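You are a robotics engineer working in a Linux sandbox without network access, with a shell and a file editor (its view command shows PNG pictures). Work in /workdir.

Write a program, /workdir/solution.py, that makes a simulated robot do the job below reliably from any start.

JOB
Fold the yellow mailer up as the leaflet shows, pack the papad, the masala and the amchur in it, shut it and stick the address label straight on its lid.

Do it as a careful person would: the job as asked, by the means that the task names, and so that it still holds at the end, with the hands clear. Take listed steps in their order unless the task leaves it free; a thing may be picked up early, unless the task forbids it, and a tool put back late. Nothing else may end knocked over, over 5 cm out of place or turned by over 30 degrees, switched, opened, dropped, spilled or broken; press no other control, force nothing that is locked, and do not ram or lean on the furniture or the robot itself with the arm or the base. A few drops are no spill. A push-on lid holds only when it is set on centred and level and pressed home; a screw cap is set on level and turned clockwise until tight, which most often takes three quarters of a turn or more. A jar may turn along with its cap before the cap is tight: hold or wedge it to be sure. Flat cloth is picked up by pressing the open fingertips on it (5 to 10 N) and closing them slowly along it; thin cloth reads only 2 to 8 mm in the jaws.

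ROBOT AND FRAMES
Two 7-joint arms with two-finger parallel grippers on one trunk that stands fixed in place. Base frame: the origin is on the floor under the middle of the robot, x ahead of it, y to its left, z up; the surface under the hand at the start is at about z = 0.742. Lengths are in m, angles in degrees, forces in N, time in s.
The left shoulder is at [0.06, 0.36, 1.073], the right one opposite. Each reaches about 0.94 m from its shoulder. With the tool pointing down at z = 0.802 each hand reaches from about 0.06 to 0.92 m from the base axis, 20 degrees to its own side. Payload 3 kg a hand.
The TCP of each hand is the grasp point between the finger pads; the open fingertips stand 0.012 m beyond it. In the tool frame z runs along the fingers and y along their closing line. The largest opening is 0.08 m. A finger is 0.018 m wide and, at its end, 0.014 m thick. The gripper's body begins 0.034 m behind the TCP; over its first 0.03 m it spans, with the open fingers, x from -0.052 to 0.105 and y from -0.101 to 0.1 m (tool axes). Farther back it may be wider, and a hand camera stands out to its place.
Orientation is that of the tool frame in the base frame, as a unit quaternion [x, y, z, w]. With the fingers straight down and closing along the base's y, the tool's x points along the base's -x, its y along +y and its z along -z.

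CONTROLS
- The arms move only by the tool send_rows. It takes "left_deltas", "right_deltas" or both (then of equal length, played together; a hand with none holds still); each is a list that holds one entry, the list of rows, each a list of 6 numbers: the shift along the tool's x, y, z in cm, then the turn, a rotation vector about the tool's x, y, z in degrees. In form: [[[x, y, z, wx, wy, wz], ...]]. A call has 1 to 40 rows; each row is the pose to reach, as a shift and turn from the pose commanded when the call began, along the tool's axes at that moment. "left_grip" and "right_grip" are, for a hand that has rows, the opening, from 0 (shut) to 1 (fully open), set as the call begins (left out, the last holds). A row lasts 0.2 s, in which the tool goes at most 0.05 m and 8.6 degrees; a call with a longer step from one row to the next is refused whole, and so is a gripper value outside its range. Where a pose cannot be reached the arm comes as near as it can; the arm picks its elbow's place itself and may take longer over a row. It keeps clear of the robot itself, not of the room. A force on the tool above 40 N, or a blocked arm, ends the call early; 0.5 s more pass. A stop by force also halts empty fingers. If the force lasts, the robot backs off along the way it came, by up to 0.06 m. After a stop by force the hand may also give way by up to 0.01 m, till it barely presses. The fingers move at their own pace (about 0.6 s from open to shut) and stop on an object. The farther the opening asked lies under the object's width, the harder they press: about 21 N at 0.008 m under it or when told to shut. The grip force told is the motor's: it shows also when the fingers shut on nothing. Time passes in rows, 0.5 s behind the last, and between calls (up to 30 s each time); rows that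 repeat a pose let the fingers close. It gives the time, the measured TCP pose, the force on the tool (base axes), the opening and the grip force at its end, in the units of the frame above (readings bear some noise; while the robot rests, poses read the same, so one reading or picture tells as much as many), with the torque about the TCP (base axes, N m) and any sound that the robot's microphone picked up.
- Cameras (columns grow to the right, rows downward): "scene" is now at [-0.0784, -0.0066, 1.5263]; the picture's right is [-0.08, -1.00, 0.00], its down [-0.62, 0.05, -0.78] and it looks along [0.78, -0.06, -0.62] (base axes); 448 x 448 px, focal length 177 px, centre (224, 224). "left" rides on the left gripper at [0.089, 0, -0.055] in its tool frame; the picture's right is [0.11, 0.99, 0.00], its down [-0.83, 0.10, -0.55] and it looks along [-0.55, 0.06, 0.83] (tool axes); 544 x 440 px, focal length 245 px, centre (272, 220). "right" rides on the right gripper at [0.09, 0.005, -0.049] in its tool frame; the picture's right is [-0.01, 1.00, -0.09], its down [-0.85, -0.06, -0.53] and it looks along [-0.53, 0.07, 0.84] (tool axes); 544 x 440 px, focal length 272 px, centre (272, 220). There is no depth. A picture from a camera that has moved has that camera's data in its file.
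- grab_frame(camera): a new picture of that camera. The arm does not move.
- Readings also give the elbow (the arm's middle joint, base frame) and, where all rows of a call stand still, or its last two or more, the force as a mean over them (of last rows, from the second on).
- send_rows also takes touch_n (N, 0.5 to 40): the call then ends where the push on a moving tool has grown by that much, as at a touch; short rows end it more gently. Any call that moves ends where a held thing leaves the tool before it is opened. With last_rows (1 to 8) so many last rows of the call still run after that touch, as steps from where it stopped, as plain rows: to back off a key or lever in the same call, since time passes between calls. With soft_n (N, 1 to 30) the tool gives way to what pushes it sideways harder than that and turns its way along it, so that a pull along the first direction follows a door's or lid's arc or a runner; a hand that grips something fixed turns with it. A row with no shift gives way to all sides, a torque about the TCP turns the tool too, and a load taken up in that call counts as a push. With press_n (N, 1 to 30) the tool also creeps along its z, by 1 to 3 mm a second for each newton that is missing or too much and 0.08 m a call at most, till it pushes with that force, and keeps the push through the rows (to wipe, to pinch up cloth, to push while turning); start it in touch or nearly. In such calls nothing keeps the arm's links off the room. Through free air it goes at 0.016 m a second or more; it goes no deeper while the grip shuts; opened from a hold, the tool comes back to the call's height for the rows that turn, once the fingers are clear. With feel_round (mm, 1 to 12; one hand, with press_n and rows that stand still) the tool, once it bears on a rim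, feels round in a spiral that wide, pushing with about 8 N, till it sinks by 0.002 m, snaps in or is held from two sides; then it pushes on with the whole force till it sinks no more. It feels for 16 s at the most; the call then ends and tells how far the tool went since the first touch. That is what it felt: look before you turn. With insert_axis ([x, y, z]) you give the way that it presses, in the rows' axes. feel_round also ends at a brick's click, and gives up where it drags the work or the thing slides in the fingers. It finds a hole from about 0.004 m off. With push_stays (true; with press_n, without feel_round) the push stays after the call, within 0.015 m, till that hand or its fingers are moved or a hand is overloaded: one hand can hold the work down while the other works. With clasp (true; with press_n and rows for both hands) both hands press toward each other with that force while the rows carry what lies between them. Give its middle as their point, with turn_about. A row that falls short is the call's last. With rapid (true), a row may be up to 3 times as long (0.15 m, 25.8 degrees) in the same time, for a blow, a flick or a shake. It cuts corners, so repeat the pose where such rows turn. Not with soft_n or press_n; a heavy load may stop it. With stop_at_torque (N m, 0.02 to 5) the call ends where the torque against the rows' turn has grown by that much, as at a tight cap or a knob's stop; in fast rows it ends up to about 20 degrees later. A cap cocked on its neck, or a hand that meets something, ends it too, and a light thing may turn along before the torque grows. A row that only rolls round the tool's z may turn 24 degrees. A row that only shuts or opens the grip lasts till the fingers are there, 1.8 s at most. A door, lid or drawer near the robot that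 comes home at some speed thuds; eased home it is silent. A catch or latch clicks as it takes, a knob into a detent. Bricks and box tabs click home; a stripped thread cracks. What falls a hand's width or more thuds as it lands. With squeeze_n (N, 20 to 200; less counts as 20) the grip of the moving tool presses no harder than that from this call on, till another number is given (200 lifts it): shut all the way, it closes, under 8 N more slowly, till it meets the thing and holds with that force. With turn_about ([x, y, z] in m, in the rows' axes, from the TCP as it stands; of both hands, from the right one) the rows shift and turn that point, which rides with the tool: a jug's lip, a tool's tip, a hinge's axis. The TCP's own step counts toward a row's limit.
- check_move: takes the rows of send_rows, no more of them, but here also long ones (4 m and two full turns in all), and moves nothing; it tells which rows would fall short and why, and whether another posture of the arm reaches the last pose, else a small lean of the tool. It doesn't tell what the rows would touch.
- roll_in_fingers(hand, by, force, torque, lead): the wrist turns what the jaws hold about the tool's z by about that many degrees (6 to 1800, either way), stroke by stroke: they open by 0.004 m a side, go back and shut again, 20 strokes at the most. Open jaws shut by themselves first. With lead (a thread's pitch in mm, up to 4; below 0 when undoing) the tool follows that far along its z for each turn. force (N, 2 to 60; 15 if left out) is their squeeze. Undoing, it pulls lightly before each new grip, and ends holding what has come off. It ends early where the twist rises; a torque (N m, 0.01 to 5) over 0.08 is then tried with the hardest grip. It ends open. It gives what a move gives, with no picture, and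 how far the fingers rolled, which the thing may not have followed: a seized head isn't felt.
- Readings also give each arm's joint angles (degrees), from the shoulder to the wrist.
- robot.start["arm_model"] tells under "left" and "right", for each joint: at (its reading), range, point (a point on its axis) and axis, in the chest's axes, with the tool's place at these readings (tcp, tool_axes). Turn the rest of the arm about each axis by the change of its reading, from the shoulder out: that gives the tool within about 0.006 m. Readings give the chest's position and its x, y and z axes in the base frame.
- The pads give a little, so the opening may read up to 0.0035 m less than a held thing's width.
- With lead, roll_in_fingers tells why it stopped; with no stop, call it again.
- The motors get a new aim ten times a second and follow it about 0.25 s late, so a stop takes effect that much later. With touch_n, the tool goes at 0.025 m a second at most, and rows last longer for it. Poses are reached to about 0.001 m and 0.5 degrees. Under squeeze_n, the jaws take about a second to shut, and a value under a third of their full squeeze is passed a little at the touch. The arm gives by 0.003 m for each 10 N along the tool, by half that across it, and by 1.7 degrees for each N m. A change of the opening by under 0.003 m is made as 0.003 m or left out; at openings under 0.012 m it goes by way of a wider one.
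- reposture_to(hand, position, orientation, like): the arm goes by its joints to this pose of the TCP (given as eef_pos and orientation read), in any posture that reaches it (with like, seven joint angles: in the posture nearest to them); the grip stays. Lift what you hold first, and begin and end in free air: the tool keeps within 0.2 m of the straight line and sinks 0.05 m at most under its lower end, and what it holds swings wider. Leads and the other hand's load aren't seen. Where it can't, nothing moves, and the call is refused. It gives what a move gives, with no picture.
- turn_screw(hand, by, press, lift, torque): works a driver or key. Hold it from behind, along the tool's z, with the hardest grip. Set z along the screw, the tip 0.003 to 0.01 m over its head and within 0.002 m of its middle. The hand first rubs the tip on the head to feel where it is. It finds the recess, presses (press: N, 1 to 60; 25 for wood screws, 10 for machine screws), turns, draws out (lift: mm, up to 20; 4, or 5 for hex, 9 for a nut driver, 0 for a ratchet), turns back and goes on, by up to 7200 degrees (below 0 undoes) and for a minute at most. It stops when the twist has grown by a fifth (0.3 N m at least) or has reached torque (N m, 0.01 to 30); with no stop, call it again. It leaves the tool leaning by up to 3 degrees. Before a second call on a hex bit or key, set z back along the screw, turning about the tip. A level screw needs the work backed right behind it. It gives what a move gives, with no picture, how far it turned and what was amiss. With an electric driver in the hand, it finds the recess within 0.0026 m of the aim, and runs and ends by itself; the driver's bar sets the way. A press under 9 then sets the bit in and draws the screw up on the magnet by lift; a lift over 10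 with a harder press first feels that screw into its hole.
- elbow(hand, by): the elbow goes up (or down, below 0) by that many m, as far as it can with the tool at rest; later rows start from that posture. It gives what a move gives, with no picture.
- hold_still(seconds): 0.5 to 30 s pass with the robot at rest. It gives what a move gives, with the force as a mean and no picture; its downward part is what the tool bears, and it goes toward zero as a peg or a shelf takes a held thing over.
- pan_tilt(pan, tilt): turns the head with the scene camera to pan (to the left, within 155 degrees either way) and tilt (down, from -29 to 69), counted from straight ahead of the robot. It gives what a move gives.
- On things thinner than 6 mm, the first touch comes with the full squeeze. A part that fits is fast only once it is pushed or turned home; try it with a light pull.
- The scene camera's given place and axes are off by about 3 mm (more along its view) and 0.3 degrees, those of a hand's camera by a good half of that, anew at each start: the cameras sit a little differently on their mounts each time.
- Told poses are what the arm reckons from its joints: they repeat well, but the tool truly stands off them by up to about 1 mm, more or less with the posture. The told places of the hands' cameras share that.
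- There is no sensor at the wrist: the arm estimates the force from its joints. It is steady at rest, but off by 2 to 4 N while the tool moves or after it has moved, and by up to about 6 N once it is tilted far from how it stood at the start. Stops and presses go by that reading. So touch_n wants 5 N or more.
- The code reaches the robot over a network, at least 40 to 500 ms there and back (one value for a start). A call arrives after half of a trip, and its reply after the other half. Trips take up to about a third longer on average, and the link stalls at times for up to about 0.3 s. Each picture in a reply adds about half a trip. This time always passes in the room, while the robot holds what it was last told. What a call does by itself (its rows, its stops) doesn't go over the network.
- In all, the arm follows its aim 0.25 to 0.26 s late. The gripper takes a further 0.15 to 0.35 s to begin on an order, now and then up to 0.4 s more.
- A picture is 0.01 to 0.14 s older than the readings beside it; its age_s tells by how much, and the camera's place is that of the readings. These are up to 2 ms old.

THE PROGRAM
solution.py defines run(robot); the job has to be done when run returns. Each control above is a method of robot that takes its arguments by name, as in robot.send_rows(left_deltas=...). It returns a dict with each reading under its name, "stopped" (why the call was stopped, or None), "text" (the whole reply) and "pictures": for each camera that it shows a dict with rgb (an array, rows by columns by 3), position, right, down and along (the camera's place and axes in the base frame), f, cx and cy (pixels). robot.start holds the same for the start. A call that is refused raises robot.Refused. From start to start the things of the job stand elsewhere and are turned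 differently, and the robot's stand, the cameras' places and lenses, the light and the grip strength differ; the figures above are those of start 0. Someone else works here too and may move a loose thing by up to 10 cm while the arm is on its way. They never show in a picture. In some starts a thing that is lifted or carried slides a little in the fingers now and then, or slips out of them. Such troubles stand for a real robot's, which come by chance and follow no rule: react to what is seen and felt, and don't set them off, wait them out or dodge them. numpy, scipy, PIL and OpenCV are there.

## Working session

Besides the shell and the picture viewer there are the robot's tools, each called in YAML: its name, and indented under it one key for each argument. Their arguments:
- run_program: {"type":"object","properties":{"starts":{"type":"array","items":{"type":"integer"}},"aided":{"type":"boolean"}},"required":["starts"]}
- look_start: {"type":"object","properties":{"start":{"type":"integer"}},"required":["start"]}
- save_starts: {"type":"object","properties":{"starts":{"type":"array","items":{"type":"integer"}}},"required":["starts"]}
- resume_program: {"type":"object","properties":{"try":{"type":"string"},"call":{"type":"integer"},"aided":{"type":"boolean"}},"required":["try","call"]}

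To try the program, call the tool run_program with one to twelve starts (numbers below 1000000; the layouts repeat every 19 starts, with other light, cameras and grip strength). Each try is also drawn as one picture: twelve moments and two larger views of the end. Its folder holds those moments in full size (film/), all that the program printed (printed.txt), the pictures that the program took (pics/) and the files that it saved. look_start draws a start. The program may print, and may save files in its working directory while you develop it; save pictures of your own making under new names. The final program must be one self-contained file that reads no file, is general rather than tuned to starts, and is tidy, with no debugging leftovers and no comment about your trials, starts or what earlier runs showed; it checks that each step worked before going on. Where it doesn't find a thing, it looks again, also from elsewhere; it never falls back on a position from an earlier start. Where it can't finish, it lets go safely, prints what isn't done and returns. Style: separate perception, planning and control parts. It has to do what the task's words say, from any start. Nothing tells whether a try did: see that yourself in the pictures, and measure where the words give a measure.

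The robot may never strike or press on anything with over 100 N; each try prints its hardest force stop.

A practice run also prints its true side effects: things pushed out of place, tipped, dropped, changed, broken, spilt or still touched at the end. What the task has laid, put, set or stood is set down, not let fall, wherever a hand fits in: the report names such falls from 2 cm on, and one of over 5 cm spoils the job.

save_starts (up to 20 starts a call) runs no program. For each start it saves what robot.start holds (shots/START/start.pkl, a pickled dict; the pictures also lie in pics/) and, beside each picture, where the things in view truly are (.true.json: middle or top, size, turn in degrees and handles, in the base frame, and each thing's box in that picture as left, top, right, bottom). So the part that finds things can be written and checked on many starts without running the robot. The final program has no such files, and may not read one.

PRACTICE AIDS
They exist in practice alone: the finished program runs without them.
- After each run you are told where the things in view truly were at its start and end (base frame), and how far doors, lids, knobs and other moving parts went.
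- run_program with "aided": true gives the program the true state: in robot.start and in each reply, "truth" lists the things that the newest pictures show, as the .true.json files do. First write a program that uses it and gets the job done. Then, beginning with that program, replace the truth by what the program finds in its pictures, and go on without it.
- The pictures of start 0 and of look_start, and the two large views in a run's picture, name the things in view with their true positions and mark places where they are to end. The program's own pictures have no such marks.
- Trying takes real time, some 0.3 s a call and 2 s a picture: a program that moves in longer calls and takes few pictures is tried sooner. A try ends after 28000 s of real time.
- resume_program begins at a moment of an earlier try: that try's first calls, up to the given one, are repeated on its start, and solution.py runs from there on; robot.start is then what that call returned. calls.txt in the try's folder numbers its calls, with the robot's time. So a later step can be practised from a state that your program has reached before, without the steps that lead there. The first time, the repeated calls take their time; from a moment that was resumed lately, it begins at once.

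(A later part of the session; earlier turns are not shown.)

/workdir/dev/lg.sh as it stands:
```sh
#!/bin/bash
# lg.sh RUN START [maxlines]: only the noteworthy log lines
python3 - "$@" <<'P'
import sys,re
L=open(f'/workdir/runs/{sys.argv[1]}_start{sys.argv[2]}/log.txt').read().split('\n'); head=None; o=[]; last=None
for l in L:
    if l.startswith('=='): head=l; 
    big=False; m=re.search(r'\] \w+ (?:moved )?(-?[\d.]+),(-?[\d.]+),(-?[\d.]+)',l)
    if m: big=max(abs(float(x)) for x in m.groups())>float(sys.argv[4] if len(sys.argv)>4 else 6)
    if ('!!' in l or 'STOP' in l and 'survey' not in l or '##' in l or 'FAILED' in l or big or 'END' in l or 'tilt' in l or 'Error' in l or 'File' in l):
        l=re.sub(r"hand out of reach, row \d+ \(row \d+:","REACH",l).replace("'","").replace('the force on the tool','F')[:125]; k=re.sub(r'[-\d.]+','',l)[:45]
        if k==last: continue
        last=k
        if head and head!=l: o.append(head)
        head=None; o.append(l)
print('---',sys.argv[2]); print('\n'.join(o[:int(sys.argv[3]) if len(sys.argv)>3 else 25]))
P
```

```bash
cd /workdir && sed -n 300,335p src/f_job.py; cat src/d_1folds.py
```

```text
        box = self.ready()
        self.go('left', at(box, (-0.2, 0.15, 0.1), -71), 0)
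        if box.get('back') < 25:
            self.press('right', floor_hold(box, 'right', 0.05))
            if box.get('back') < 4:
                self.pry('left', *back_pry(box), bite=0.003, top=38)
            self.go('left', [nudged(box, back_pose(box, 2), v=0.008)] + [back_pose(box, angle) for angle in range(2, 87, 4)])
            self.go('left', [back_pose(box, angle) for angle in range(82, 17, -8)])
            self.go('right', [raised(self.arms.aim['right'], 0.02), at(box, (0.19, -0.005, 0.03)), at(box, (0.19, 0, 0.08), 90)])
            box = self.track(back=38)
            if box.get('back') < 25:
                raise Failed('the back wall did not rise')
        self.press('right', panel_hold(box, 'right', 90, 10), 0.068, 16)
        self.go('left', [back_pose(box, angle) for angle in range(22, 151, 4)])
        self.arms.wait(11)
        self.go('left', [back_pose(box, angle) for angle in range(146, 57, -8)])
        self.nudge('left', -0.1, 0.01)
        self.nudge('right', z=0.09)
        self.go('left', raised(standby_pose(box, 'left'), 0.04))

    def swing_ear(self, hand, wall):
        box, s = self.box, SIGN[hand]
        first = ear_pose(box, hand, wall, -12)
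        beside = nudged(box, first, u=s * 0.045, z=0.025)
        self.go(hand, [beside, first], JAWS)
        self.go(hand, [ear_pose(box, hand, wall, angle) for angle in (*np.linspace(-5, 61, 10), *range(70, 141, 10))])
        self.arms.wait(8)
        self.go(hand, [ear_pose(box, hand, wall, angle) for angle in range(126, 65, -12)])
        self.go(hand, [nudged(box, self.arms.aim[hand], u=s * 0.07, z=0.01), beside])

    def fold_ear(self, hand, wall):
        box = self.ready(left=0. if hand == 'left' else ELBOW_OUT)
        if hand == 'left':
            self.press('right', panel_hold(box, 'right'), 0.064, 25, 0.07)
            self.swing_ear(hand, wall)
            self.nudge('right', z=0.1)


# ======================================================================================
# Planning
# ======================================================================================

BACK_OF_FINGER = JAWS / 2 + FINGER      # from the tool's axis to the back of a wide open finger
SIDE_OPENING = 0.044                    # the jaws while a side wall is rolled
SIDE_V = -0.022                         # where along a side wall the fingers work, clear of the lid


def at(block, point, twist=0, lean=(0, 0), offset=(0, 0, 0)):
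    """The hand pose for a point of a block's frame. With no twist, the hand's camera is on the block's near side."""
    return tip_pose(block.to_base(point), block.yaw + 90 + twist, rz(block.yaw)[:2, :2] @ lean, offset)


def nudged(block, pose, u=0., v=0., z=0.):
    return shifted(pose, rz(block.yaw) @ (u, v, z))


def between(corners, weights):
    """Evenly spread values from corner to corner, one for each weighted unit of change."""
    values = []
    for start, end in zip(corners, corners[1:]):
        count = math.ceil(np.abs(np.subtract(end, start))[:len(weights)] @ weights)
        values += list(np.linspace(start, end, max(count, 1) + 1)[1:])
    return values


def measuring_poses(box, hand):
    """Views of the blank from three sides and heights, which also tell how the hand's camera sits."""
    middle = box.to_base((0, 0.05, 0))
    toward = bearing(hand, middle)
    x, y = middle[:2] - 0.04 * np.array(cs(toward))
    return [np.array([x, y, box.z + z, yaw, *(10 * np.array(cs(yaw)))])
            for yaw, z in zip(toward + SIGN[hand] * np.array([-50, 15, 90]), (0.25, 0.13, 0.2))]


def aside_pose(box, hand):
    return np.array([0.42, -0.5 * SIGN[hand], box.z + 0.26, 0, 0, 0])


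def watch_pose(box, hand):
    s = SIGN[hand]
    return at(box, (s * 0.18, -0.03, 0.27), s * 55, (-s * 2, 4))


def standby_pose(box, hand):
    return at(box, (SIGN[hand] * 0.23, -0.04, 0.12), SIGN[hand] * 45)


def floor_hold(box, hand, u):
    """Holds the floor down while the other hand raises the front or the back wall."""
    return at(box, (u, 0.015, 0.0045), 0, (0, 15)) if hand == 'left' else at(box, (u, -0.012, CARD), 0, (0, 3))


def crease_hold(box, hand):
    """One finger on the floor, near the back wall, and one on the side panel."""
    return at(box, (SIGN[hand] * (box.length / 2 + 0.026), box.width / 2 - 0.047, CARD))


def panel_hold(box, hand, twist=70, lean=0):
    s = SIGN[hand]
    return at(box, (s * (box.length / 2 + box.height + 0.03), 0, CARD + lean / 1e4), s * twist, (s * lean, 0))


def wall_hold(box, hand, u, back):
    """One finger on the top edge of the front wall, the hand leaning out of the way."""
    s, v = SIGN[hand], -box.width / 2 - min(box.height * cs(box.get('front'))[0] + 0.002, 0.007)
    return at(box, (s * u, v, box.height), s * 30, (s * 16, -back), (0, s * JAWS / 2, 0))


def pry_pose(box, hinge, out, twist, opening, angle, radius, z=0.):
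    """The back of a finger against a panel's free edge, `radius` from its hinge."""
    (c, s), out = cs(angle), np.array(out, float)
    point = (*(hinge + out * (radius * c + CARD / 2 * s)), CARD / 2 * (1 - c) + radius * s + z)
    return at(box, point, twist, -out, (0, -opening / 2 - FINGER, 0))


def front_pry(box):
    return (lambda *where: pry_pose(box, (0.035, -box.width / 2), (0, -1), 90, JAWS, *where)), box.height - 0.0015


def front_pose(box, angle):
    """The back of a finger under the front wall, which stands at this angle."""
    (c, s), radius = cs(angle), box.height - 0.0015
    radius, overlap = (radius, np.clip(radius * s - 0.001, 0, 0.012)) if angle <= 90 else (radius - 0.012, 0)
    out = radius * c + CARD / 2 * s - 0.0025 * max(c, 0)
    return at(box, (0.06, -box.width / 2 - out, CARD / 2 * (1 - c) + radius * s), 90,
              (np.clip((angle - 10) / 4, 0, 15), 1), (0, -BACK_OF_FINGER, -overlap))


def back_lever(box):
    """The back wall is raised by the far edge of the left wing: that place's u, and its distance from the hinge."""
    return -box.length / 2 - 0.009, box.height + box.width - 0.0175


def back_pry(box):
    u, radius = back_lever(box)
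    return (lambda *where: pry_pose(box, (u, box.width / 2), (0, 1), -71, 0, *where)), radius


def back_pose(box, angle):
    (c, s), (u, radius) = cs(angle), back_lever(box)
    radius, overlap = (radius, np.interp(angle, (50, 80), (0.005, 0.014))) if angle <= 90 else (radius - 0.014, 0)
    point = (u, box.width / 2 + radius * c + CARD / 2 * s - 0.002 * max(c, 0),
             max(0.001, CARD / 2 * (1 - c) + radius * s - overlap))
    lean = -np.clip(angle - 8, 0, 25), np.clip((angle - 10) * 0.6, 0, 15) - 1
    return at(box, point, -71 - min(19, angle / 4), lean, (0, -FINGER, 0))


def ear_pose(box, hand, wall, angle):
    """The back of a finger against an ear of the front or back wall."""
    s, t, overlap = SIGN[hand], 1 if wall == 'back' else -1, 0.012
    out, up = cs(np.interp(angle, (-12, 15), (np.clip(box.get(wall) - 2, 74, 87), 87)))
    upward, inward, sideways = np.array([0, t * out, up]), np.array([0, -t * up, out]), np.array([s, 0., 0.])
    c, sine = cs(angle)
    along, normal = sideways * c + inward * sine, inward * c - sideways * sine
    point = (np.array([s * (box.length / 2 - 0.0033), t * box.width / 2, CARD / 2]) - normal * CARD / 2
             + upward * (0.69 * box.height - 0.0135 - t * 0.0025) + along * (0.45 * box.width - overlap * (angle >= 90)))
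    twist = s * t * np.interp(angle, (15, 55), (35, 0))
    lean = np.interp(angle, (15, 55), (30, 22)) * np.array(cs(twist - 90)) * (t > 0)
    return at(box, point, twist, lean, (-t * (0.009 - overlap * (angle < 90)), s * BACK_OF_FINGER, -0.002))


def side_pose(box, hand, hinge, outer=0, curl=0, overlap=0., bite=0., lean=-1):
    """The inner finger at the free edge of a side panel whose outer wall stands at `outer`, its inner wall at
    `curl` to that. The finger first pushes with its back, then with its end, and at last pulls with its pad."""
    s, slope, radius = SIGN[hand], outer + curl, box.height - 0.002
    c, sine = cs(slope)
    if slope <= 90 - lean:
        offset = (0, s * (SIDE_OPENING / 2 + FINGER), -overlap)
    elif slope <= 180 - lean:
        radius, offset = radius - overlap, (0, s * (SIDE_OPENING / 2 + FINGER), 0)
    else:
        radius, offset = radius - overlap - FINGER, (0, s * SIDE_OPENING / 2, 0)
    u, z = (np.array([hinge - bite, CARD / 2]) + box.height * np.array(cs(outer)) + RIM * np.array(cs(outer + curl / 2))
            + CARD / 2 * np.array([sine, -c]) + radius * np.array([c, sine]))
    return at(box, (s * u, SIDE_V, z), 0, (s * lean, 0), offset)


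def side_strokes(box, hand, hinge):
    """Raises the inner panel, then the outer wall under it, and rolls the inner panel over into the box."""
    strokes = [
        [(0, 0, 0, .003, -1), (0, 2, 0, .003, -1), (0, 6, 0, .003, -1), (0, 25, .001, .003, -1),
         (0, 40, .002, .0025, -1), (0, 56, .004, .0015, 14), (0, 78, .013, 0, 16)],
        [(45, 76, .013, 0, 14)], [(90, 76, .013, 0, 8)], [(90, 90, .011, 0, 0)], [(90, 115, .007, 0, 0)],
        [(90, 140, -.002, 0, 0)]]
    strokes = [before[-1:] + stroke for before, stroke in zip([[]] + strokes, strokes)]
    return [[side_pose(box, hand, hinge, *values) for values in between(stroke, (1 / 6, 1 / 9))] for stroke in strokes]


def lock_pose(box, hand, u, z, lean=0):
    """Astride a double wall, with the palm `z` above it; the lean swings the fingertips outward."""
    return at(box, (u, SIDE_V, box.height + z), 0, (-SIGN[hand] * lean, 0), (0, 0, -0.047))


def wing_pose(box, hand, angle, gap=0.):
    (c, sine), s, radius = cs(angle), SIGN[hand], box.height - 0.017
    point = (s * (box.length / 2 - 0.011 + radius * c + (CARD / 2 + gap) * sine),
             box.width / 2 - 0.002 - radius * sine + (CARD / 2 + gap) * c, box.height + 0.052)
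    return at(box, point, 0, (s * 35, -np.interp(angle, (30, 90), (0, 8))),
              (0.008 * np.clip((90 - angle) / 10, -1, 1), s * BACK_OF_FINGER, 0))


def flap_point(box, lid, flap, radius):
    """The v and z of a point on the outside of the tuck flap."""
    (c, s), reach = cs(lid), box.width - 0.0033
    knee = np.array([box.width / 2 - reach * s, box.height + CARD / 2 + reach * c])
    c, s = cs(lid + flap)
    return knee + radius * np.array([-s, c]) + CARD / 2 * np.array([c, s])


def flap_pose(box, lid, flap, above=0.):
    """Shut fingers on the flap's edge, then on its back."""
    length = 0.9 * box.height
    radius, across = (length, 0.002) if lid + flap <= 90 else (length - 0.016, -FINGER)
    v, z = flap_point(box, lid, flap, radius)
    return at(box, (0.025, v, z + above), 90, (0, -np.interp(lid + flap, (95, 160), (0, 15))), (0, across, 0))


def flap_way(box, *corners):
    return [flap_pose(box, *values) for values in between(corners, (0.2, 0.1))]


def knee_pose(box, lid, flap, opening, above=0.):
    """The jaws astride the crease between lid and flap, the near pad on the flap."""
    v, z = flap_point(box, lid, flap, 0.032)
    return at(box, (0, v, z + above), 90, (0, -np.interp(lid, (25, 65), (0, 25))), (0, opening / 2, 0))


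def tuck_way(box, opening):
    """Slides the flap down behind the front wall while the far finger brings the lid down."""
    return [at(box, (0, v - box.width / 2, box.height + z), 90, (0, -lean), (0, opening / 2, 0))
            for lean, v, z in ((22, 0.006, 0.004), (12, -0.001, 0.003), (4, -0.002, 0.003), (0, -0.002, 0.001))]


def working_poses(box):
    """The poses that take the hands farthest from the mailer, or nearest to the table: (hand, pose, opening)."""
    poses = [('left', floor_hold(box, 'left', 0), JAWS), ('right', panel_hold(box, 'right', 90, 10), JAWS),
             ('right', flap_pose(box, 2, 0), 0), ('left', nudged(box, back_pose(box, 2), v=0.02), 0)]
    poses += [('right', front_pose(box, angle), JAWS) for angle in (5, 145)]
    poses += [('left', back_pose(box, angle), 0) for angle in (20, 35, 150)]
    for hand, s in SIGN.items():
        poses += [(hand, pose, JAWS) for pose in (
            wall_hold(box, hand, 0.07, 18), nudged(box, wing_pose(box, hand, 0, 0.012), u=s * 0.035),
            ear_pose(box, hand, 'back', 20), ear_pose(box, hand, 'back', 140),
            *(nudged(box, ear_pose(box, hand, wall, angle), u=s * out)
              for wall in ('front', 'back') for angle, out in ((-12, 0.045), (66, 0.07))))]
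        poses += [(hand, side_pose(box, hand, box.length / 2, *values), SIDE_OPENING)
                  for values in ((0, 0, 0, -0.007), (0, 56, 0.004, 0, 14))]
    return poses
```

```bash
cd /workdir && for s in 4 6 2; do dev/lg.sh 071 $s 30; done; cat dev/calls.py
```

```text
--- 4
== 4 @115 t=246 fold_back
!! While trying to fold up the back wall: the back wall did not rise
[158] fold_back 0.6,1.0,-0.2 q0.48 tilt 11 ba=28/17 rfe=-1/6
!! While trying to fold up the back wall: the back wall did not rise
[166] watch 0.3,4.9,-0.2 q0.61 tilt 29 ba=-1/-1 li=1/1 rfe=-1/7
[170] ready -0.1,5.8,-0.2 q0.59 tilt 29 rfe=-1/7
[172] STOP [press+1, fold_back+4] in row 14 (right hand): F passed its limit at 4
!! While trying to fold up the back wall: stopped in row 14 (right hand): F passed its limit at 47 N (the reading
FAILED fold up the back wall
--- 6
== 1 @26 t=52 make_room
[28] ## [find_carton+4, take+3] right REACH the arm would meet the other arm; short by 0.009 m and 0.0 degrees)
== 4 @89 t=192 fold_back
[107] fold_back 2.1,0.2,-0.1 q0.49 tilt 11 ba=28/18 rfe=-1/8
!! While trying to fold up the back wall: the back wall did not rise
[115] watch 0.8,5.1,-0.1 q0.52 tilt 29 fr=83/75 ba=-1/-1 li=1/1 rfe=-1/6
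[119] ready 0.6,5.5,-0.2 q0.53 tilt 29 fr=83/74 rfe=-1/6
[121] STOP [press+1, fold_back+4] in row 14 (right hand): F passed its limit at 5
!! While trying to fold up the back wall: stopped in row 14 (right hand): F passed its limit at 58 N (the reading
!! While trying to fold up the back wall: the mailer is not where it was
[148] watch 0.4,0.0,0.2 q0.43 tilt 15 fr=82/91 ba=10/10 li=4/4 lfe=-1/8 rfe=-1/8
FAILED fold up the back wall
--- 2
== 9 @194 t=448 roll_side
!! While trying to roll the left wall over: found nothing to hold down
== 10 @218 t=483 roll_side
!! While trying to roll the right wall over: found nothing to hold down
== 11 @240 t=519 pack
[259] pack 3.1,-7.2,3.6 q0.42 fr=62/94 lfe=80/88 lbe=79/90 lr=-0/90 li=0/90 lo=0/95 rr=-0/90 ri=0/90
== 12 @267 t=568 pack
!! While trying to pack the masala: the mailer is not where it was
== 13 @327 t=682 pack
!! While trying to pack the amchur: the mailer is not where it was
== 14 @387 t=789 fold_wing
!! While trying to fold in the right wing: found nothing to hold down
FAILED fold in the right wing
"""calls.py run first last [hands]"""
import sys,json,glob,pickle
exec(open('/workdir/src/a_geometry.py').read())
d=glob.glob('/workdir/runs/'+sys.argv[1].replace('_','_start'))[0]; a,b=int(sys.argv[2]),int(sys.argv[3]); hs=sys.argv[4] if len(sys.argv)>4 else 'lr'
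box=Mailer(**pickle.load(open(max(glob.glob(d+'/state*.pkl'),key=lambda f:int(f.split('state')[-1][:-4])),'rb'))['box']); T={}; last={}
tr=[]
try:
    f=open(d+'/tracks.pkl','rb')
    while 1: tr.append(pickle.load(f))
except Exception: pass
print(f'L/2 {box.length*500:.1f} W/2 {box.width*500:.1f} H {box.height*1000:.1f}')
for l in open(d+'/raw.jsonl'):
    r=json.loads(l); F={t['name'].replace('yellow mailer ',''):t for t in r.get('truth',[])}; T.update(F)
    if not a<=r['n']<=b or 'left_eef_pos' not in r or r['call']=='grab_frame': continue
    old=[t for t in tr if t[1]<r['n']]
    if old: box=Mailer(**old[-1][4])
    o=f"{r['n']} {r['where'][0]}"
    for h in HANDS:
        if h[0] in hs:
            p=pose_of(np.array(r[h+'_eef_pos']),Rotation.from_quat(r[h+'_orientation']).as_matrix(),0)
            o+=f' {h[0]}:'+','.join(f'{x*1000:.1f}' for x in box.to_local(tip_of(p)))+' F'+','.join(f'{x:.0f}' for x in r[h+'_force']@rz(box.yaw))+f" w{r[h+'_gripper_width']*1000:.1f}/{r[h+'_finger_force']:.0f}"
            if 'j' in hs: o+=' j'+','.join(f'{x:.0f}' for x in r[h+'_joint angles'])
    if 'yellow mailer' in F:
        m=F['yellow mailer']; e=box.to_local(m['centre'])*1000
        if np.abs(e[:2]).max()>1.5 or m['tilt']: o+=f" M{e[0]:.0f},{e[1]:.0f} t{m['tilt']}"
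    for k,t in sorted(F.items()):
        if 'now' in t and abs(t['now']-last.get(k,0))>1.5: o+=' '+''.join(w[0] for w in k.replace(' wall','').split())+f"={t['now']:.0f}"; last[k]=t['now']
    print(o+(' STOP' if r['stopped'] else '')+(' CLICK' if 'heard' in r else ''))
```

```bash
cd /workdir && sed -n 283,300p src/f_job.py; python3 dev/calls.py 071_4 115 142; echo; python3 dev/calls.py 071_6 89 110; ls runs/071_start4 runs/071_start4/pics | head -30; grep -h "fold_back" runs/07[01]_*/log.txt runs/06[5-9]_*/log.txt | grep "ba=" | head -40
```

```text
            self.press('left', floor_hold(box, 'left', -0.035))
            self.nudge('left', v=-0.003)
            self.pry('right', *front_pry(box), bite=0.0038, top=35)
            self.nudge('left', z=0.015)
            box = self.track(front=12)
            if box.get('front') < 3:
                raise Failed('the front wall did not lift')
        self.press('left', floor_hold(box, 'left', 0.012 - box.length / 2), over=0.01 if box.get('front') < 20 else 0.08)
        self.nudge('left', v=-0.003)
        self.go('right', nudged(box, front_pose(box, 5), v=-0.008), step=0.01)
        self.go('right', [front_pose(box, angle) for angle in range(5, 146, 5)])
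        self.arms.wait(11)
        self.go('right', [front_pose(box, angle) for angle in range(140, 49, -10)])
        self.nudge('right', 0.06, 0, 0.09)
        self.nudge('left', v=0.01, z=0.08)

    def fold_back(self):
        box = self.ready()
L/2 96.5 W/2 54.5 H 64.5
116 reposture+5 l:-180.0,-36.3,269.7 F1,0,-0 w80.0/0 r:180.0,-24.5,269.6 F2,-2,1 w80.0/0
117 ready+5 l:-230.2,-39.8,120.5 F1,0,3 w80.0/0 r:229.9,-39.5,120.3 F0,-1,2 w80.0/0
121 fold_back+2 l:-200.2,150.3,100.1 F1,-1,0 w0.0/22 r:229.9,-39.4,119.7 F1,0,0 w80.0/0
122 press+1 l:-200.3,150.3,100.4 F1,-1,1 w0.0/22 r:50.0,-12.1,6.9 F1,0,3 w80.0/0 f=83
123 press+2 l:-200.4,150.1,100.6 F1,-1,1 w0.0/23 r:49.7,-11.3,3.0 F0,-5,17 w79.8/0
124 feel_table+2 l:-109.6,229.8,0.3 F-1,-5,10 w0.0/23 r:49.6,-11.0,3.0 F0,-2,16 w79.8/0
125 feel_edge+4 l:-111.4,223.4,0.5 F1,4,-0 w0.0/23 r:49.6,-11.0,3.0 F1,-3,17 w79.8/0
126 pry+5 l:-110.9,189.0,94.8 F1,-0,-0 w0.0/23 r:49.6,-11.2,3.0 F1,-3,17 w79.8/0
127 pry+7 l:-110.0,238.6,42.9 F0,-3,-0 w0.0/23 r:49.6,-11.2,3.0 F1,-3,17 w79.8/0
128 fold_back+7 l:-105.7,79.7,139.9 F0,0,0 w0.0/22 r:49.7,-11.3,3.0 F1,-4,18 w79.8/0
129 fold_back+8 l:-108.9,215.2,42.0 F-0,-1,1 w0.0/22 r:49.6,-11.2,3.0 F0,-3,17 w79.8/0
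130 fold_back+9 l:-108.5,215.1,41.9 F0,-0,1 w0.0/23 r:190.3,-0.1,80.6 F1,-0,-2 w80.0/0
134 withdraw+6 l:-107.2,216.4,41.9 F1,-0,1 w0.0/23 r:189.8,-1.4,149.4 F0,-1,-1 w80.0/0
135 withdraw+6 l:-107.3,216.2,161.3 F-0,1,-0 w0.0/23 r:189.7,-1.0,257.5 F-1,0,-1 w80.0/0
136 withdraw+9 l:-179.3,-34.6,269.7 F1,0,1 w80.0/0 r:189.9,-1.1,257.3 F-1,-0,0 w80.0/0
137 withdraw+9 l:-179.0,-34.5,269.8 F1,0,0 w80.0/0 r:181.3,-25.4,269.7 F2,1,1 w80.0/0
138 watch+3 l:-179.2,-34.6,269.8 F1,0,0 w80.0/0 r:180.9,-25.2,269.7 F2,1,1 w80.0/0
142 ready+5 l:-230.3,-40.3,120.1 F1,-1,1 w80.0/0 r:229.2,-40.2,120.0 F2,0,1 w80.0/0

L/2 94.8 W/2 50.9 H 60.0
90 reposture+5 l:-182.6,-20.5,270.1 F1,0,-0 w79.9/0 r:177.0,-40.4,270.1 F-1,-1,1 w79.9/0 f=83
91 ready+5 l:-230.6,-39.6,120.0 F0,-1,-1 w79.9/0 r:229.7,-39.9,119.7 F-2,-4,1 w79.9/0
95 fold_back+2 l:-199.9,149.9,100.0 F-1,-0,1 w0.0/23 r:230.1,-39.9,119.8 F-0,-2,1 w79.9/0
96 press+1 l:-200.1,149.8,100.1 F0,-0,-1 w0.0/23 r:49.6,-12.3,7.2 F-1,-2,2 w79.9/0
97 press+2 l:-200.1,149.6,100.2 F0,-0,-1 w0.0/23 r:50.2,-11.9,2.7 F3,-7,18 w79.9/0
98 feel_table+2 l:-108.6,215.6,0.4 F-2,-2,8 w0.0/22 r:50.2,-11.9,2.7 F3,-6,18 w79.9/0
99 feel_edge+4 l:-109.5,207.7,1.6 F-1,4,-1 w0.0/23 r:50.1,-11.9,2.7 F3,-7,18 w79.9/0
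100 pry+5 l:-109.8,177.7,88.2 F-1,3,-0 w0.0/23 r:49.9,-12.0,2.7 F3,-7,18 w79.9/0 b=29 llw=8 l=12
101 pry+7 l:-108.4,223.3,40.4 F-1,-0,-1 w0.0/23 r:50.0,-11.8,2.7 F3,-7,18 w79.9/0 b=8 llw=-0 l=0
102 fold_back+7 l:-103.2,76.3,128.4 F-0,1,0 w0.0/23 r:49.8,-11.7,2.7 F3,-6,17 w79.9/0 b=79 llw=3 l=9
103 fold_back+8 l:-107.2,199.6,38.0 F-1,-1,0 w0.0/23 r:49.7,-11.7,2.7 F2,-6,17 w79.9/0 b=28 llw=1 l=-0
104 fold_back+9 l:-107.3,199.9,38.0 F-0,-0,-2 w0.0/23 r:190.2,0.4,80.0 F0,-4,-1 w79.9/0 M1,-1 t11
108 withdraw+6 l:-103.6,202.6,38.0 F0,-1,-2 w0.0/23 r:190.6,-1.4,149.4 F0,-3,-2 w79.9/0 M2,-1 t12
109 withdraw+6 l:-103.2,202.6,158.2 F-0,-1,-0 w0.0/23 r:190.5,-1.4,257.3 F0,-2,-2 w79.9/0 M2,5 t29
110 withdraw+9 l:-182.2,-16.9,269.7 F-0,-1,-2 w79.9/0 r:190.5,-1.4,257.2 F0,-3,-1 w79.9/0 M2,5 t29
runs/071_start4:
calls.txt
film
film.png
log.txt
pics
printed.txt
raw.jsonl
solution.py
state1.pkl
state2.pkl
state3.pkl
state4.pkl
tracks.pkl

runs/071_start4/pics:
000_left.json
000_left.png
000_right.json
000_right.png
000_scene.json
000_scene.png
002_scene.json
002_scene.png
005_left.json
005_left.png
007_right.json
007_right.png
008_scene.json
008_scene.png
[175] fold_back -0.9,0.4,1.0 ba=42/42 li=1/2
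[104] fold_back 0.0,0.0,0.0 ba=42/42 li=1/2
[142] fold_back -1.3,-0.5,1.0 ba=42/42 li=1/2
[129] fold_back -1.2,-0.7,0.0 ba=34/42 li=1/2
[152] fold_back 0.2,0.8,0.4 q0.63 ba=29/34
[162] fold_back -0.4,0.7,-0.0 q0.72 ba=29/31
[165] fold_back -0.2,0.0,0.0 q0.68 ba=30/34
[170] fold_back -0.2,-0.6,0.2 q0.67 ba=28/36
[106] fold_back 0.2,0.5,0.2 q0.72 ba=30/31
[133] fold_back -0.5,-0.1,0.4 q0.81 ba=-0/0
[158] fold_back 0.6,1.0,-0.2 q0.48 tilt 11 ba=28/17 rfe=-1/6
[107] fold_back 2.1,0.2,-0.1 q0.49 tilt 11 ba=28/18 rfe=-1/8
[155] fold_back 1.5,0.4,0.4 q0.64 ba=28/34
[102] fold_back 0.5,-1.3,1.0 ba=34/42 li=1/2
[145] fold_back 0.0,0.0,1.0 ba=42/42 li=1/2
[127] fold_back 0.0,0.0,0.0 ba=33/42 li=1/2
[105] fold_back -1.0,0.2,1.0 ba=34/42 li=1/2
[115] fold_back -1.1,-0.9,1.0 ba=32/42 li=4/2
```

```bash
cd /workdir && grep -n "" runs/071_start2/log.txt | sed -n 1,70p | cut -c1-150; python3 dev/calls.py 071_2 1 200 | grep -E " f=|fold_front" | head -40
```

```text
1:== 0 @1 t=1 survey
2:[24] STOP ['survey+23'] in row 11 (right hand): the force on the tool changed by as much as
3:== 1 @26 t=51 make_room
4:== 2 @40 t=84 drag
5:[44] watch 0.6,0.5,0.1 q0.92
6:[56] watch 0.0,0.6,-0.4 q0.92
7:== 3 @56 t=113 fold_front
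8:[62] ready 0.2,0.8,-0.4 q0.90
9:  table 0.0
10:  edge -0.4
11:[75] fold_front -0.1,-0.0,-0.1 q0.92 fr=3/3
12:[88] watch 0.4,-0.3,-0.4 q0.82 fr=82/82
13:== 4 @88 t=182 fold_back
14:[92] ready 0.4,-0.3,-0.4 q0.80 fr=77/82
15:  table -0.0
16:  edge 2.8
17:[106] fold_back 0.2,0.5,0.2 q0.72 ba=30/31
18:[118] watch 0.0,0.5,-0.2 q0.76 ba=81/81 li=1/3
19:== 5 @118 t=267 fold_ear
20:[123] ready 0.3,0.3,-0.2 q0.71
21:[137] watch -0.1,-0.6,-0.3 q0.74 rbe=80/81
22:== 6 @137 t=313 fold_ear
23:[141] ready 0.3,-0.5,-0.4 q0.68
24:[159] watch 0.5,0.1,0.1 q0.72 rfe=80/81
25:== 7 @159 t=361 fold_ear
26:[164] ready 0.8,0.3,-0.0 q0.70
27:[177] watch 0.0,-0.1,0.4 q0.71 lbe=80/80
28:== 8 @177 t=407 fold_ear
29:[181] ready 0.2,-0.1,0.4 q0.67
30:[194] watch -0.1,-0.3,0.4 q0.70 lfe=80/82
31:== 9 @194 t=448 roll_side
32:[198] ready 0.2,0.1,0.4 q0.68
33:!! While trying to roll the left wall over: found nothing to hold down
34:[218] watch 0.7,-1.8,0.9 q0.55 li=-0/-4 lfe=80/90 lbe=79/90 lr=-0/90 li=0/90 lo=0/95
35:== 10 @218 t=483 roll_side
36:[224] ready 1.1,-0.8,0.8 q0.55 lfe=80/90 rfe=80/84 lr=-0/90 li=0/90 lo=0/95
37:!! While trying to roll the right wall over: found nothing to hold down
38:[240] watch 0.6,-3.4,0.6 q0.48 li=-0/-10 lfe=80/89 lbe=79/90 rfe=80/90 rbe=80/90 lr=-0/90 li=0/90 ro=95/95
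39:== 11 @240 t=519 pack
40:[244] ready 0.3,-3.0,0.2 q0.44 lfe=80/89 rfe=80/90 lr=-0/90 li=0/90 lo=0/95 rr=-0/90 ri=0/90 ro=0/95
41:[259] pack 3.1,-7.2,3.6 q0.42 fr=62/94 lfe=80/88 lbe=79/90 lr=-0/90 li=0/90 lo=0/95 rr=-0/90 ri=0/90
42:[267] watch 0.6,-2.6,0.5 q0.49 li=-0/-6 lfe=80/88 lbe=79/90 rfe=80/90 lr=-0/90 li=0/90
43:== 12 @267 t=568 pack
44:[271] ready 0.4,-3.1,-0.0 q0.46 lfe=80/88 rfe=80/90 rw=0/-4 lr=-0/90 li=0/90 lo=0/95 rr=-0/90 ri=0/90 ro=0/95
45:!! While trying to pack the masala: the mailer is not where it was
46:[294] watch 0.4,-3.3,0.3 q0.47 li=-0/-6 lfe=80/88 lbe=79/91 rfe=80/90 lr=-0/90 li=0/90
47:[300] ready 0.7,-2.3,0.0 q0.43 lfe=80/88 rfe=80/90 lr=-0/90 li=0/90 lo=0/95 rr=-0/90 ri=0/90 ro=0/95
48:[318] pack 0.2,-0.6,-0.1 q0.43 fr=62/89 lfe=80/88 lbe=79/90 lr=-0/90 li=0/90 lo=0/95 rr=-0/90 ri=0/90
49:[327] watch 1.0,-2.8,0.1 q0.51 li=-0/-4 lfe=80/88 lbe=79/91 rfe=80/90 lr=-0/90 li=0/90
50:== 13 @327 t=682 pack
51:[332] ready 1.6,-3.1,-0.0 q0.46 lfe=80/88 rfe=80/90 rw=0/-4 lr=-0/90 li=0/90 lo=0/95 rr=-0/90 ri=0/90 ro=0/95
52:!! While trying to pack the amchur: the mailer is not where it was
53:[355] watch 1.4,-2.0,0.2 q0.49 li=-0/-5 lfe=80/88 lbe=79/91 rfe=80/90 lr=-0/90 li=0/90
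54:[361] ready 1.6,-3.0,-0.1 q0.43 lfe=80/89 rfe=80/91 rw=0/-4 lr=-0/90 li=0/90 lo=0/95 rr=-0/90 ri=0/90 ro=0/95
55:!! While trying to pack the amchur: the mailer is not where it was
56:[387] watch 1.0,-2.6,0.2 q0.49 li=-0/-5 lfe=80/89 lbe=79/91 rfe=80/91 lr=-0/90 li=0/90
57:== 14 @387 t=789 fold_wing
58:[391] ready 1.8,-2.7,-0.1 q0.44 lfe=80/89 rfe=80/91 lr=-0/90 li=0/90 lo=0/95 rr=-0/90 ri=0/90 ro=0/95
59:!! While trying to fold in the right wing: found nothing to hold down
60:[407] watch 0.6,-3.3,-0.2 q0.49 li=-0/-6 lfe=70/89 lbe=79/91 rfe=80/91 rw=0/1 lr=-0/90 li=0/90
61:[412] ready 1.2,-3.5,-0.4 q0.44 lfe=70/89 rfe=80/91 lr=-0/90 li=0/90 lo=0/95 rr=-0/90 ri=0/90 ro=0/95
62:!! While trying to fold in the right wing: found nothing to hold down
63:[428] watch 0.2,-3.6,-0.2 q0.49 li=-0/-6 lfe=70/89 lbe=79/91 rfe=80/91 rw=0/1 lr=-0/90 li=0/90
64:[433] ready 1.2,-3.7,-0.6 q0.44 lfe=70/88 rfe=80/91 lr=-0/90 li=0/90 lo=0/95 rr=-0/90 ri=0/90 ro=0/95
65:!! While trying to fold in the right wing: found nothing to hold down
66:[449] watch 0.8,-3.3,-0.1 q0.50 li=-0/-6 lfe=70/88 lbe=79/91 rfe=80/91 rw=0/0 lr=-0/90 li=0/90
67:FAILED fold in the right wing
63 fold_front+2 l:-230.0,-39.8,120.1 F-1,-0,0 w79.5/0 r:99.8,-200.0,99.7 F-0,0,-1 w79.8/0
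66 fold_front+5 l:-35.0,15.6,4.9 F-7,1,14 w79.8/0 r:99.8,-200.0,99.8 F-0,0,-2 w79.8/0
70 pry+5 l:-34.1,16.7,6.3 F-4,2,16 w79.8/0 r:36.6,-150.5,27.3 F5,-12,-3 w78.3/0 M1,3 t4 b=4 f=17
71 pry+7 l:-34.2,15.7,4.7 F-3,1,13 w79.5/0 r:35.0,-177.5,14.5 F-0,2,-1 w79.8/0 M1,2 t0 b=0 f=3
72 fold_front+7 l:-35.3,12.0,13.7 F-3,-0,0 w79.5/0 r:34.9,-177.3,14.5 F-0,2,-1 w79.8/0
78 fold_front+12 l:-83.7,14.9,4.5 F-4,0,14 w79.5/0 r:31.8,-177.6,14.6 F-0,1,-1 w79.8/0
79 fold_front+13 l:-83.7,15.0,4.5 F-4,-0,15 w79.5/1 r:59.6,-162.7,2.1 F0,0,-0 w79.8/0
80 fold_front+14 l:-83.7,15.9,4.7 F-3,4,14 w79.8/1 r:59.5,-71.8,29.9 F-2,-1,6 w79.5/0 M1,9 t0 f=128
82 fold_front+16 l:-83.5,15.6,4.7 F-2,3,14 w79.8/0 r:58.4,-138.0,30.2 F0,1,-0 w79.8/0 M1,9 t0 f=77
83 fold_front+17 l:-83.5,15.5,4.7 F-4,2,15 w79.8/1 r:118.3,-138.5,120.1 F1,-1,-1 w79.8/0 M1,8 t0
84 fold_front+18 l:-83.5,22.4,78.9 F-1,-1,-0 w79.5/0 r:118.1,-138.1,120.1 F-0,-0,-1 w79.8/0 M1,7 t0
145 bear+6 l:-63.3,-38.4,47.9 F-1,-3,7 w80.0/0 r:230.6,-40.2,120.3 F-0,0,-2 w79.8/0 f=75
146 hold_wall+4 l:-63.5,-36.0,48.3 F1,-4,8 w80.0/0 r:230.6,-40.2,120.3 F-0,0,-2 w79.8/0 f=77
149 swing_ear+4 l:-63.0,-37.3,46.9 F-3,-7,20 w80.0/0 r:178.8,-102.7,21.8 F-1,-2,-1 w79.8/0 f=76
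```

```bash
cd /workdir && python3 dev/calls.py 071_2 196 210 r; python3 dev/calls.py 071_2 142 148 l; for s in 4 6 9 11 13 15 17; do echo $s; python3 dev/calls.py 071_$s 1 200 l | grep -E "fold_front\+(14|18)|pry\+5" | head -3; grep "fr=" runs/071_start$s/log.txt | head -3; done
```

```text
L/2 95.5 W/2 50.7 H 54.0
199 hold_wall+2 r:101.2,-37.4,52.9 F-1,-0,1 w79.8/0 b=81 f=77 rbe=80 rfe=80
200 bear+6 r:101.2,-37.3,50.9 F-1,0,0 w79.8/0
201 bear+6 r:101.8,-38.0,48.7 F1,-1,4 w79.8/1
202 bear+6 r:101.1,-38.3,47.8 F1,-1,10 w79.8/0 f=75
203 hold_wall+4 r:100.8,-35.2,46.2 F-1,-1,3 w79.8/1 M-3,6 t0 f=69
204 bear+6 r:100.8,-34.6,40.4 F0,-2,1 w79.8/1 M-4,18 t4 f=58 lfe=80
205 bear+6 r:101.2,-34.4,33.5 F-1,-0,1 w79.5/0 M-7,22 t15 llw=2
206 bear+6 r:101.0,-34.6,27.1 F-2,0,1 w79.8/0 M-10,23 t24
207 bear+6 r:101.2,-33.9,21.2 F1,-1,-0 w79.8/0 M-11,23 t32
208 bear+6 r:101.4,-34.5,13.9 F-3,-1,1 w79.8/0 M-13,20 t40 lbe=80
209 bear+6 r:101.0,-34.4,10.1 F-1,-1,7 w79.5/0 M-13,18 t46
210 bear+6 r:101.1,-34.3,9.5 F-2,-4,14 w79.2/0 M-12,17 t47
L/2 95.5 W/2 50.7 H 54.0
142 hold_wall+2 l:-63.2,-36.9,52.9 F0,-1,0 w80.0/0 b=79 f=76 llw=2
143 bear+6 l:-63.5,-37.9,50.4 F1,-1,0 w80.0/0
144 bear+6 l:-63.6,-38.2,48.6 F0,-2,2 w80.0/0
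145 bear+6 l:-63.3,-38.4,47.9 F-1,-3,7 w80.0/0 f=75
146 hold_wall+4 l:-63.5,-36.0,48.3 F1,-4,8 w80.0/0 f=77
147 bear+6 l:-63.1,-36.2,47.5 F-2,-5,15 w80.0/0
148 bear+6 l:-63.1,-37.1,47.0 F-4,-7,20 w80.0/0
4
97 pry+5 l:-35.0,15.3,4.9 F-3,2,18 w80.0/0 f=31
107 fold_front+14 l:-83.9,15.6,4.6 F-2,2,18 w80.0/0 M2,1 t0 f=139 lfe=-8 rfe=-8
111 fold_front+18 l:-84.6,21.6,78.3 F1,-0,-1 w80.0/0
[102] fold_front 0.7,-0.5,0.2 q0.93 fr=11/11
[115] watch 0.2,0.1,-0.2 q0.85 fr=82/82
6
71 pry+5 l:-34.0,16.0,5.0 F-1,3,15 w79.9/0 f=30
81 fold_front+14 l:-82.3,15.6,5.0 F-3,3,17 w79.9/0 f=138 lfe=-6 rfe=-6
85 fold_front+18 l:-82.8,21.7,78.3 F1,-2,-1 w79.9/0
[76] fold_front 0.8,0.2,-0.2 q0.70 fr=9/9
[89] watch -0.2,0.5,-0.3 q0.87 fr=83/81
[115] watch 0.8,5.1,-0.1 q0.52 tilt 29 fr=83/75 ba=-1/-1 li=1/1 rfe=-1/6
9
118 pry+5 l:-34.1,16.1,5.1 F-1,6,11 w79.1/0 M0,2 t0 f=30
128 fold_front+14 l:-71.0,15.6,5.2 F-1,7,12 w79.6/0 M2,1 t0 f=138 lfe=-6 rfe=-6
132 fold_front+18 l:-72.4,22.1,78.9 F-0,0,-2 w79.6/0 M2,0 t0
[123] fold_front 0.5,-0.4,-0.0 q0.83 fr=12/12
[136] watch 1.1,-0.4,-0.0 q0.87 fr=83/81
11
116 pry+5 l:-34.3,17.1,5.6 F-0,4,13 w79.9/0 M0,5 t0 f=28
126 fold_front+14 l:-74.3,15.3,5.1 F-2,2,14 w79.9/0 M2,3 t0 f=137 lfe=-4 rfe=-4
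130 fold_front+18 l:-75.6,22.1,78.3 F-2,0,0 w79.9/0 M2,2 t0
[121] fold_front -0.1,0.8,0.8 q0.85 fr=9/9
[134] watch -0.2,1.1,0.3 q0.83 fr=82/80
13
125 pry+5 l:-35.0,16.8,5.3 F-2,7,9 w79.9/0 M-1,4 t0 f=27
135 fold_front+14 l:-73.3,15.8,4.9 F-2,3,11 w79.9/0 M1,4 t0 f=136 lfe=-3 rfe=-3
139 fold_front+18 l:-73.9,21.7,78.1 F0,1,-1 w79.9/0 M1,3 t0
[130] fold_front 0.4,0.8,-0.3 q0.82 fr=10/9
[143] watch -0.7,0.4,0.1 q0.84 fr=81/80
15
129 pry+5 l:-33.9,16.0,4.9 F-2,5,17 w79.5/0 M1,2 t0 f=29
139 fold_front+14 l:-80.2,15.5,4.8 F-2,4,19 w79.5/0 f=138 lfe=-5 rfe=-5
143 fold_front+18 l:-80.8,21.8,78.1 F0,0,0 w79.5/0
[134] fold_front 0.2,-0.3,0.2 q0.69 fr=10/10
[147] watch -0.0,0.2,0.5 q0.85 fr=83/80
17
133 pry+5 l:-34.5,15.5,4.3 F-0,4,15 w79.7/0 f=29
143 fold_front+14 l:-79.3,14.9,4.3 F-1,3,16 w79.8/0 f=138 lfe=-6 rfe=-6
147 fold_front+18 l:-80.1,21.6,78.6 F1,-1,-0 w79.7/0
[138] fold_front -0.4,-1.7,-0.4 q0.88 fr=11/10
[151] watch -0.9,-1.0,-0.3 q0.86 fr=81/81
```

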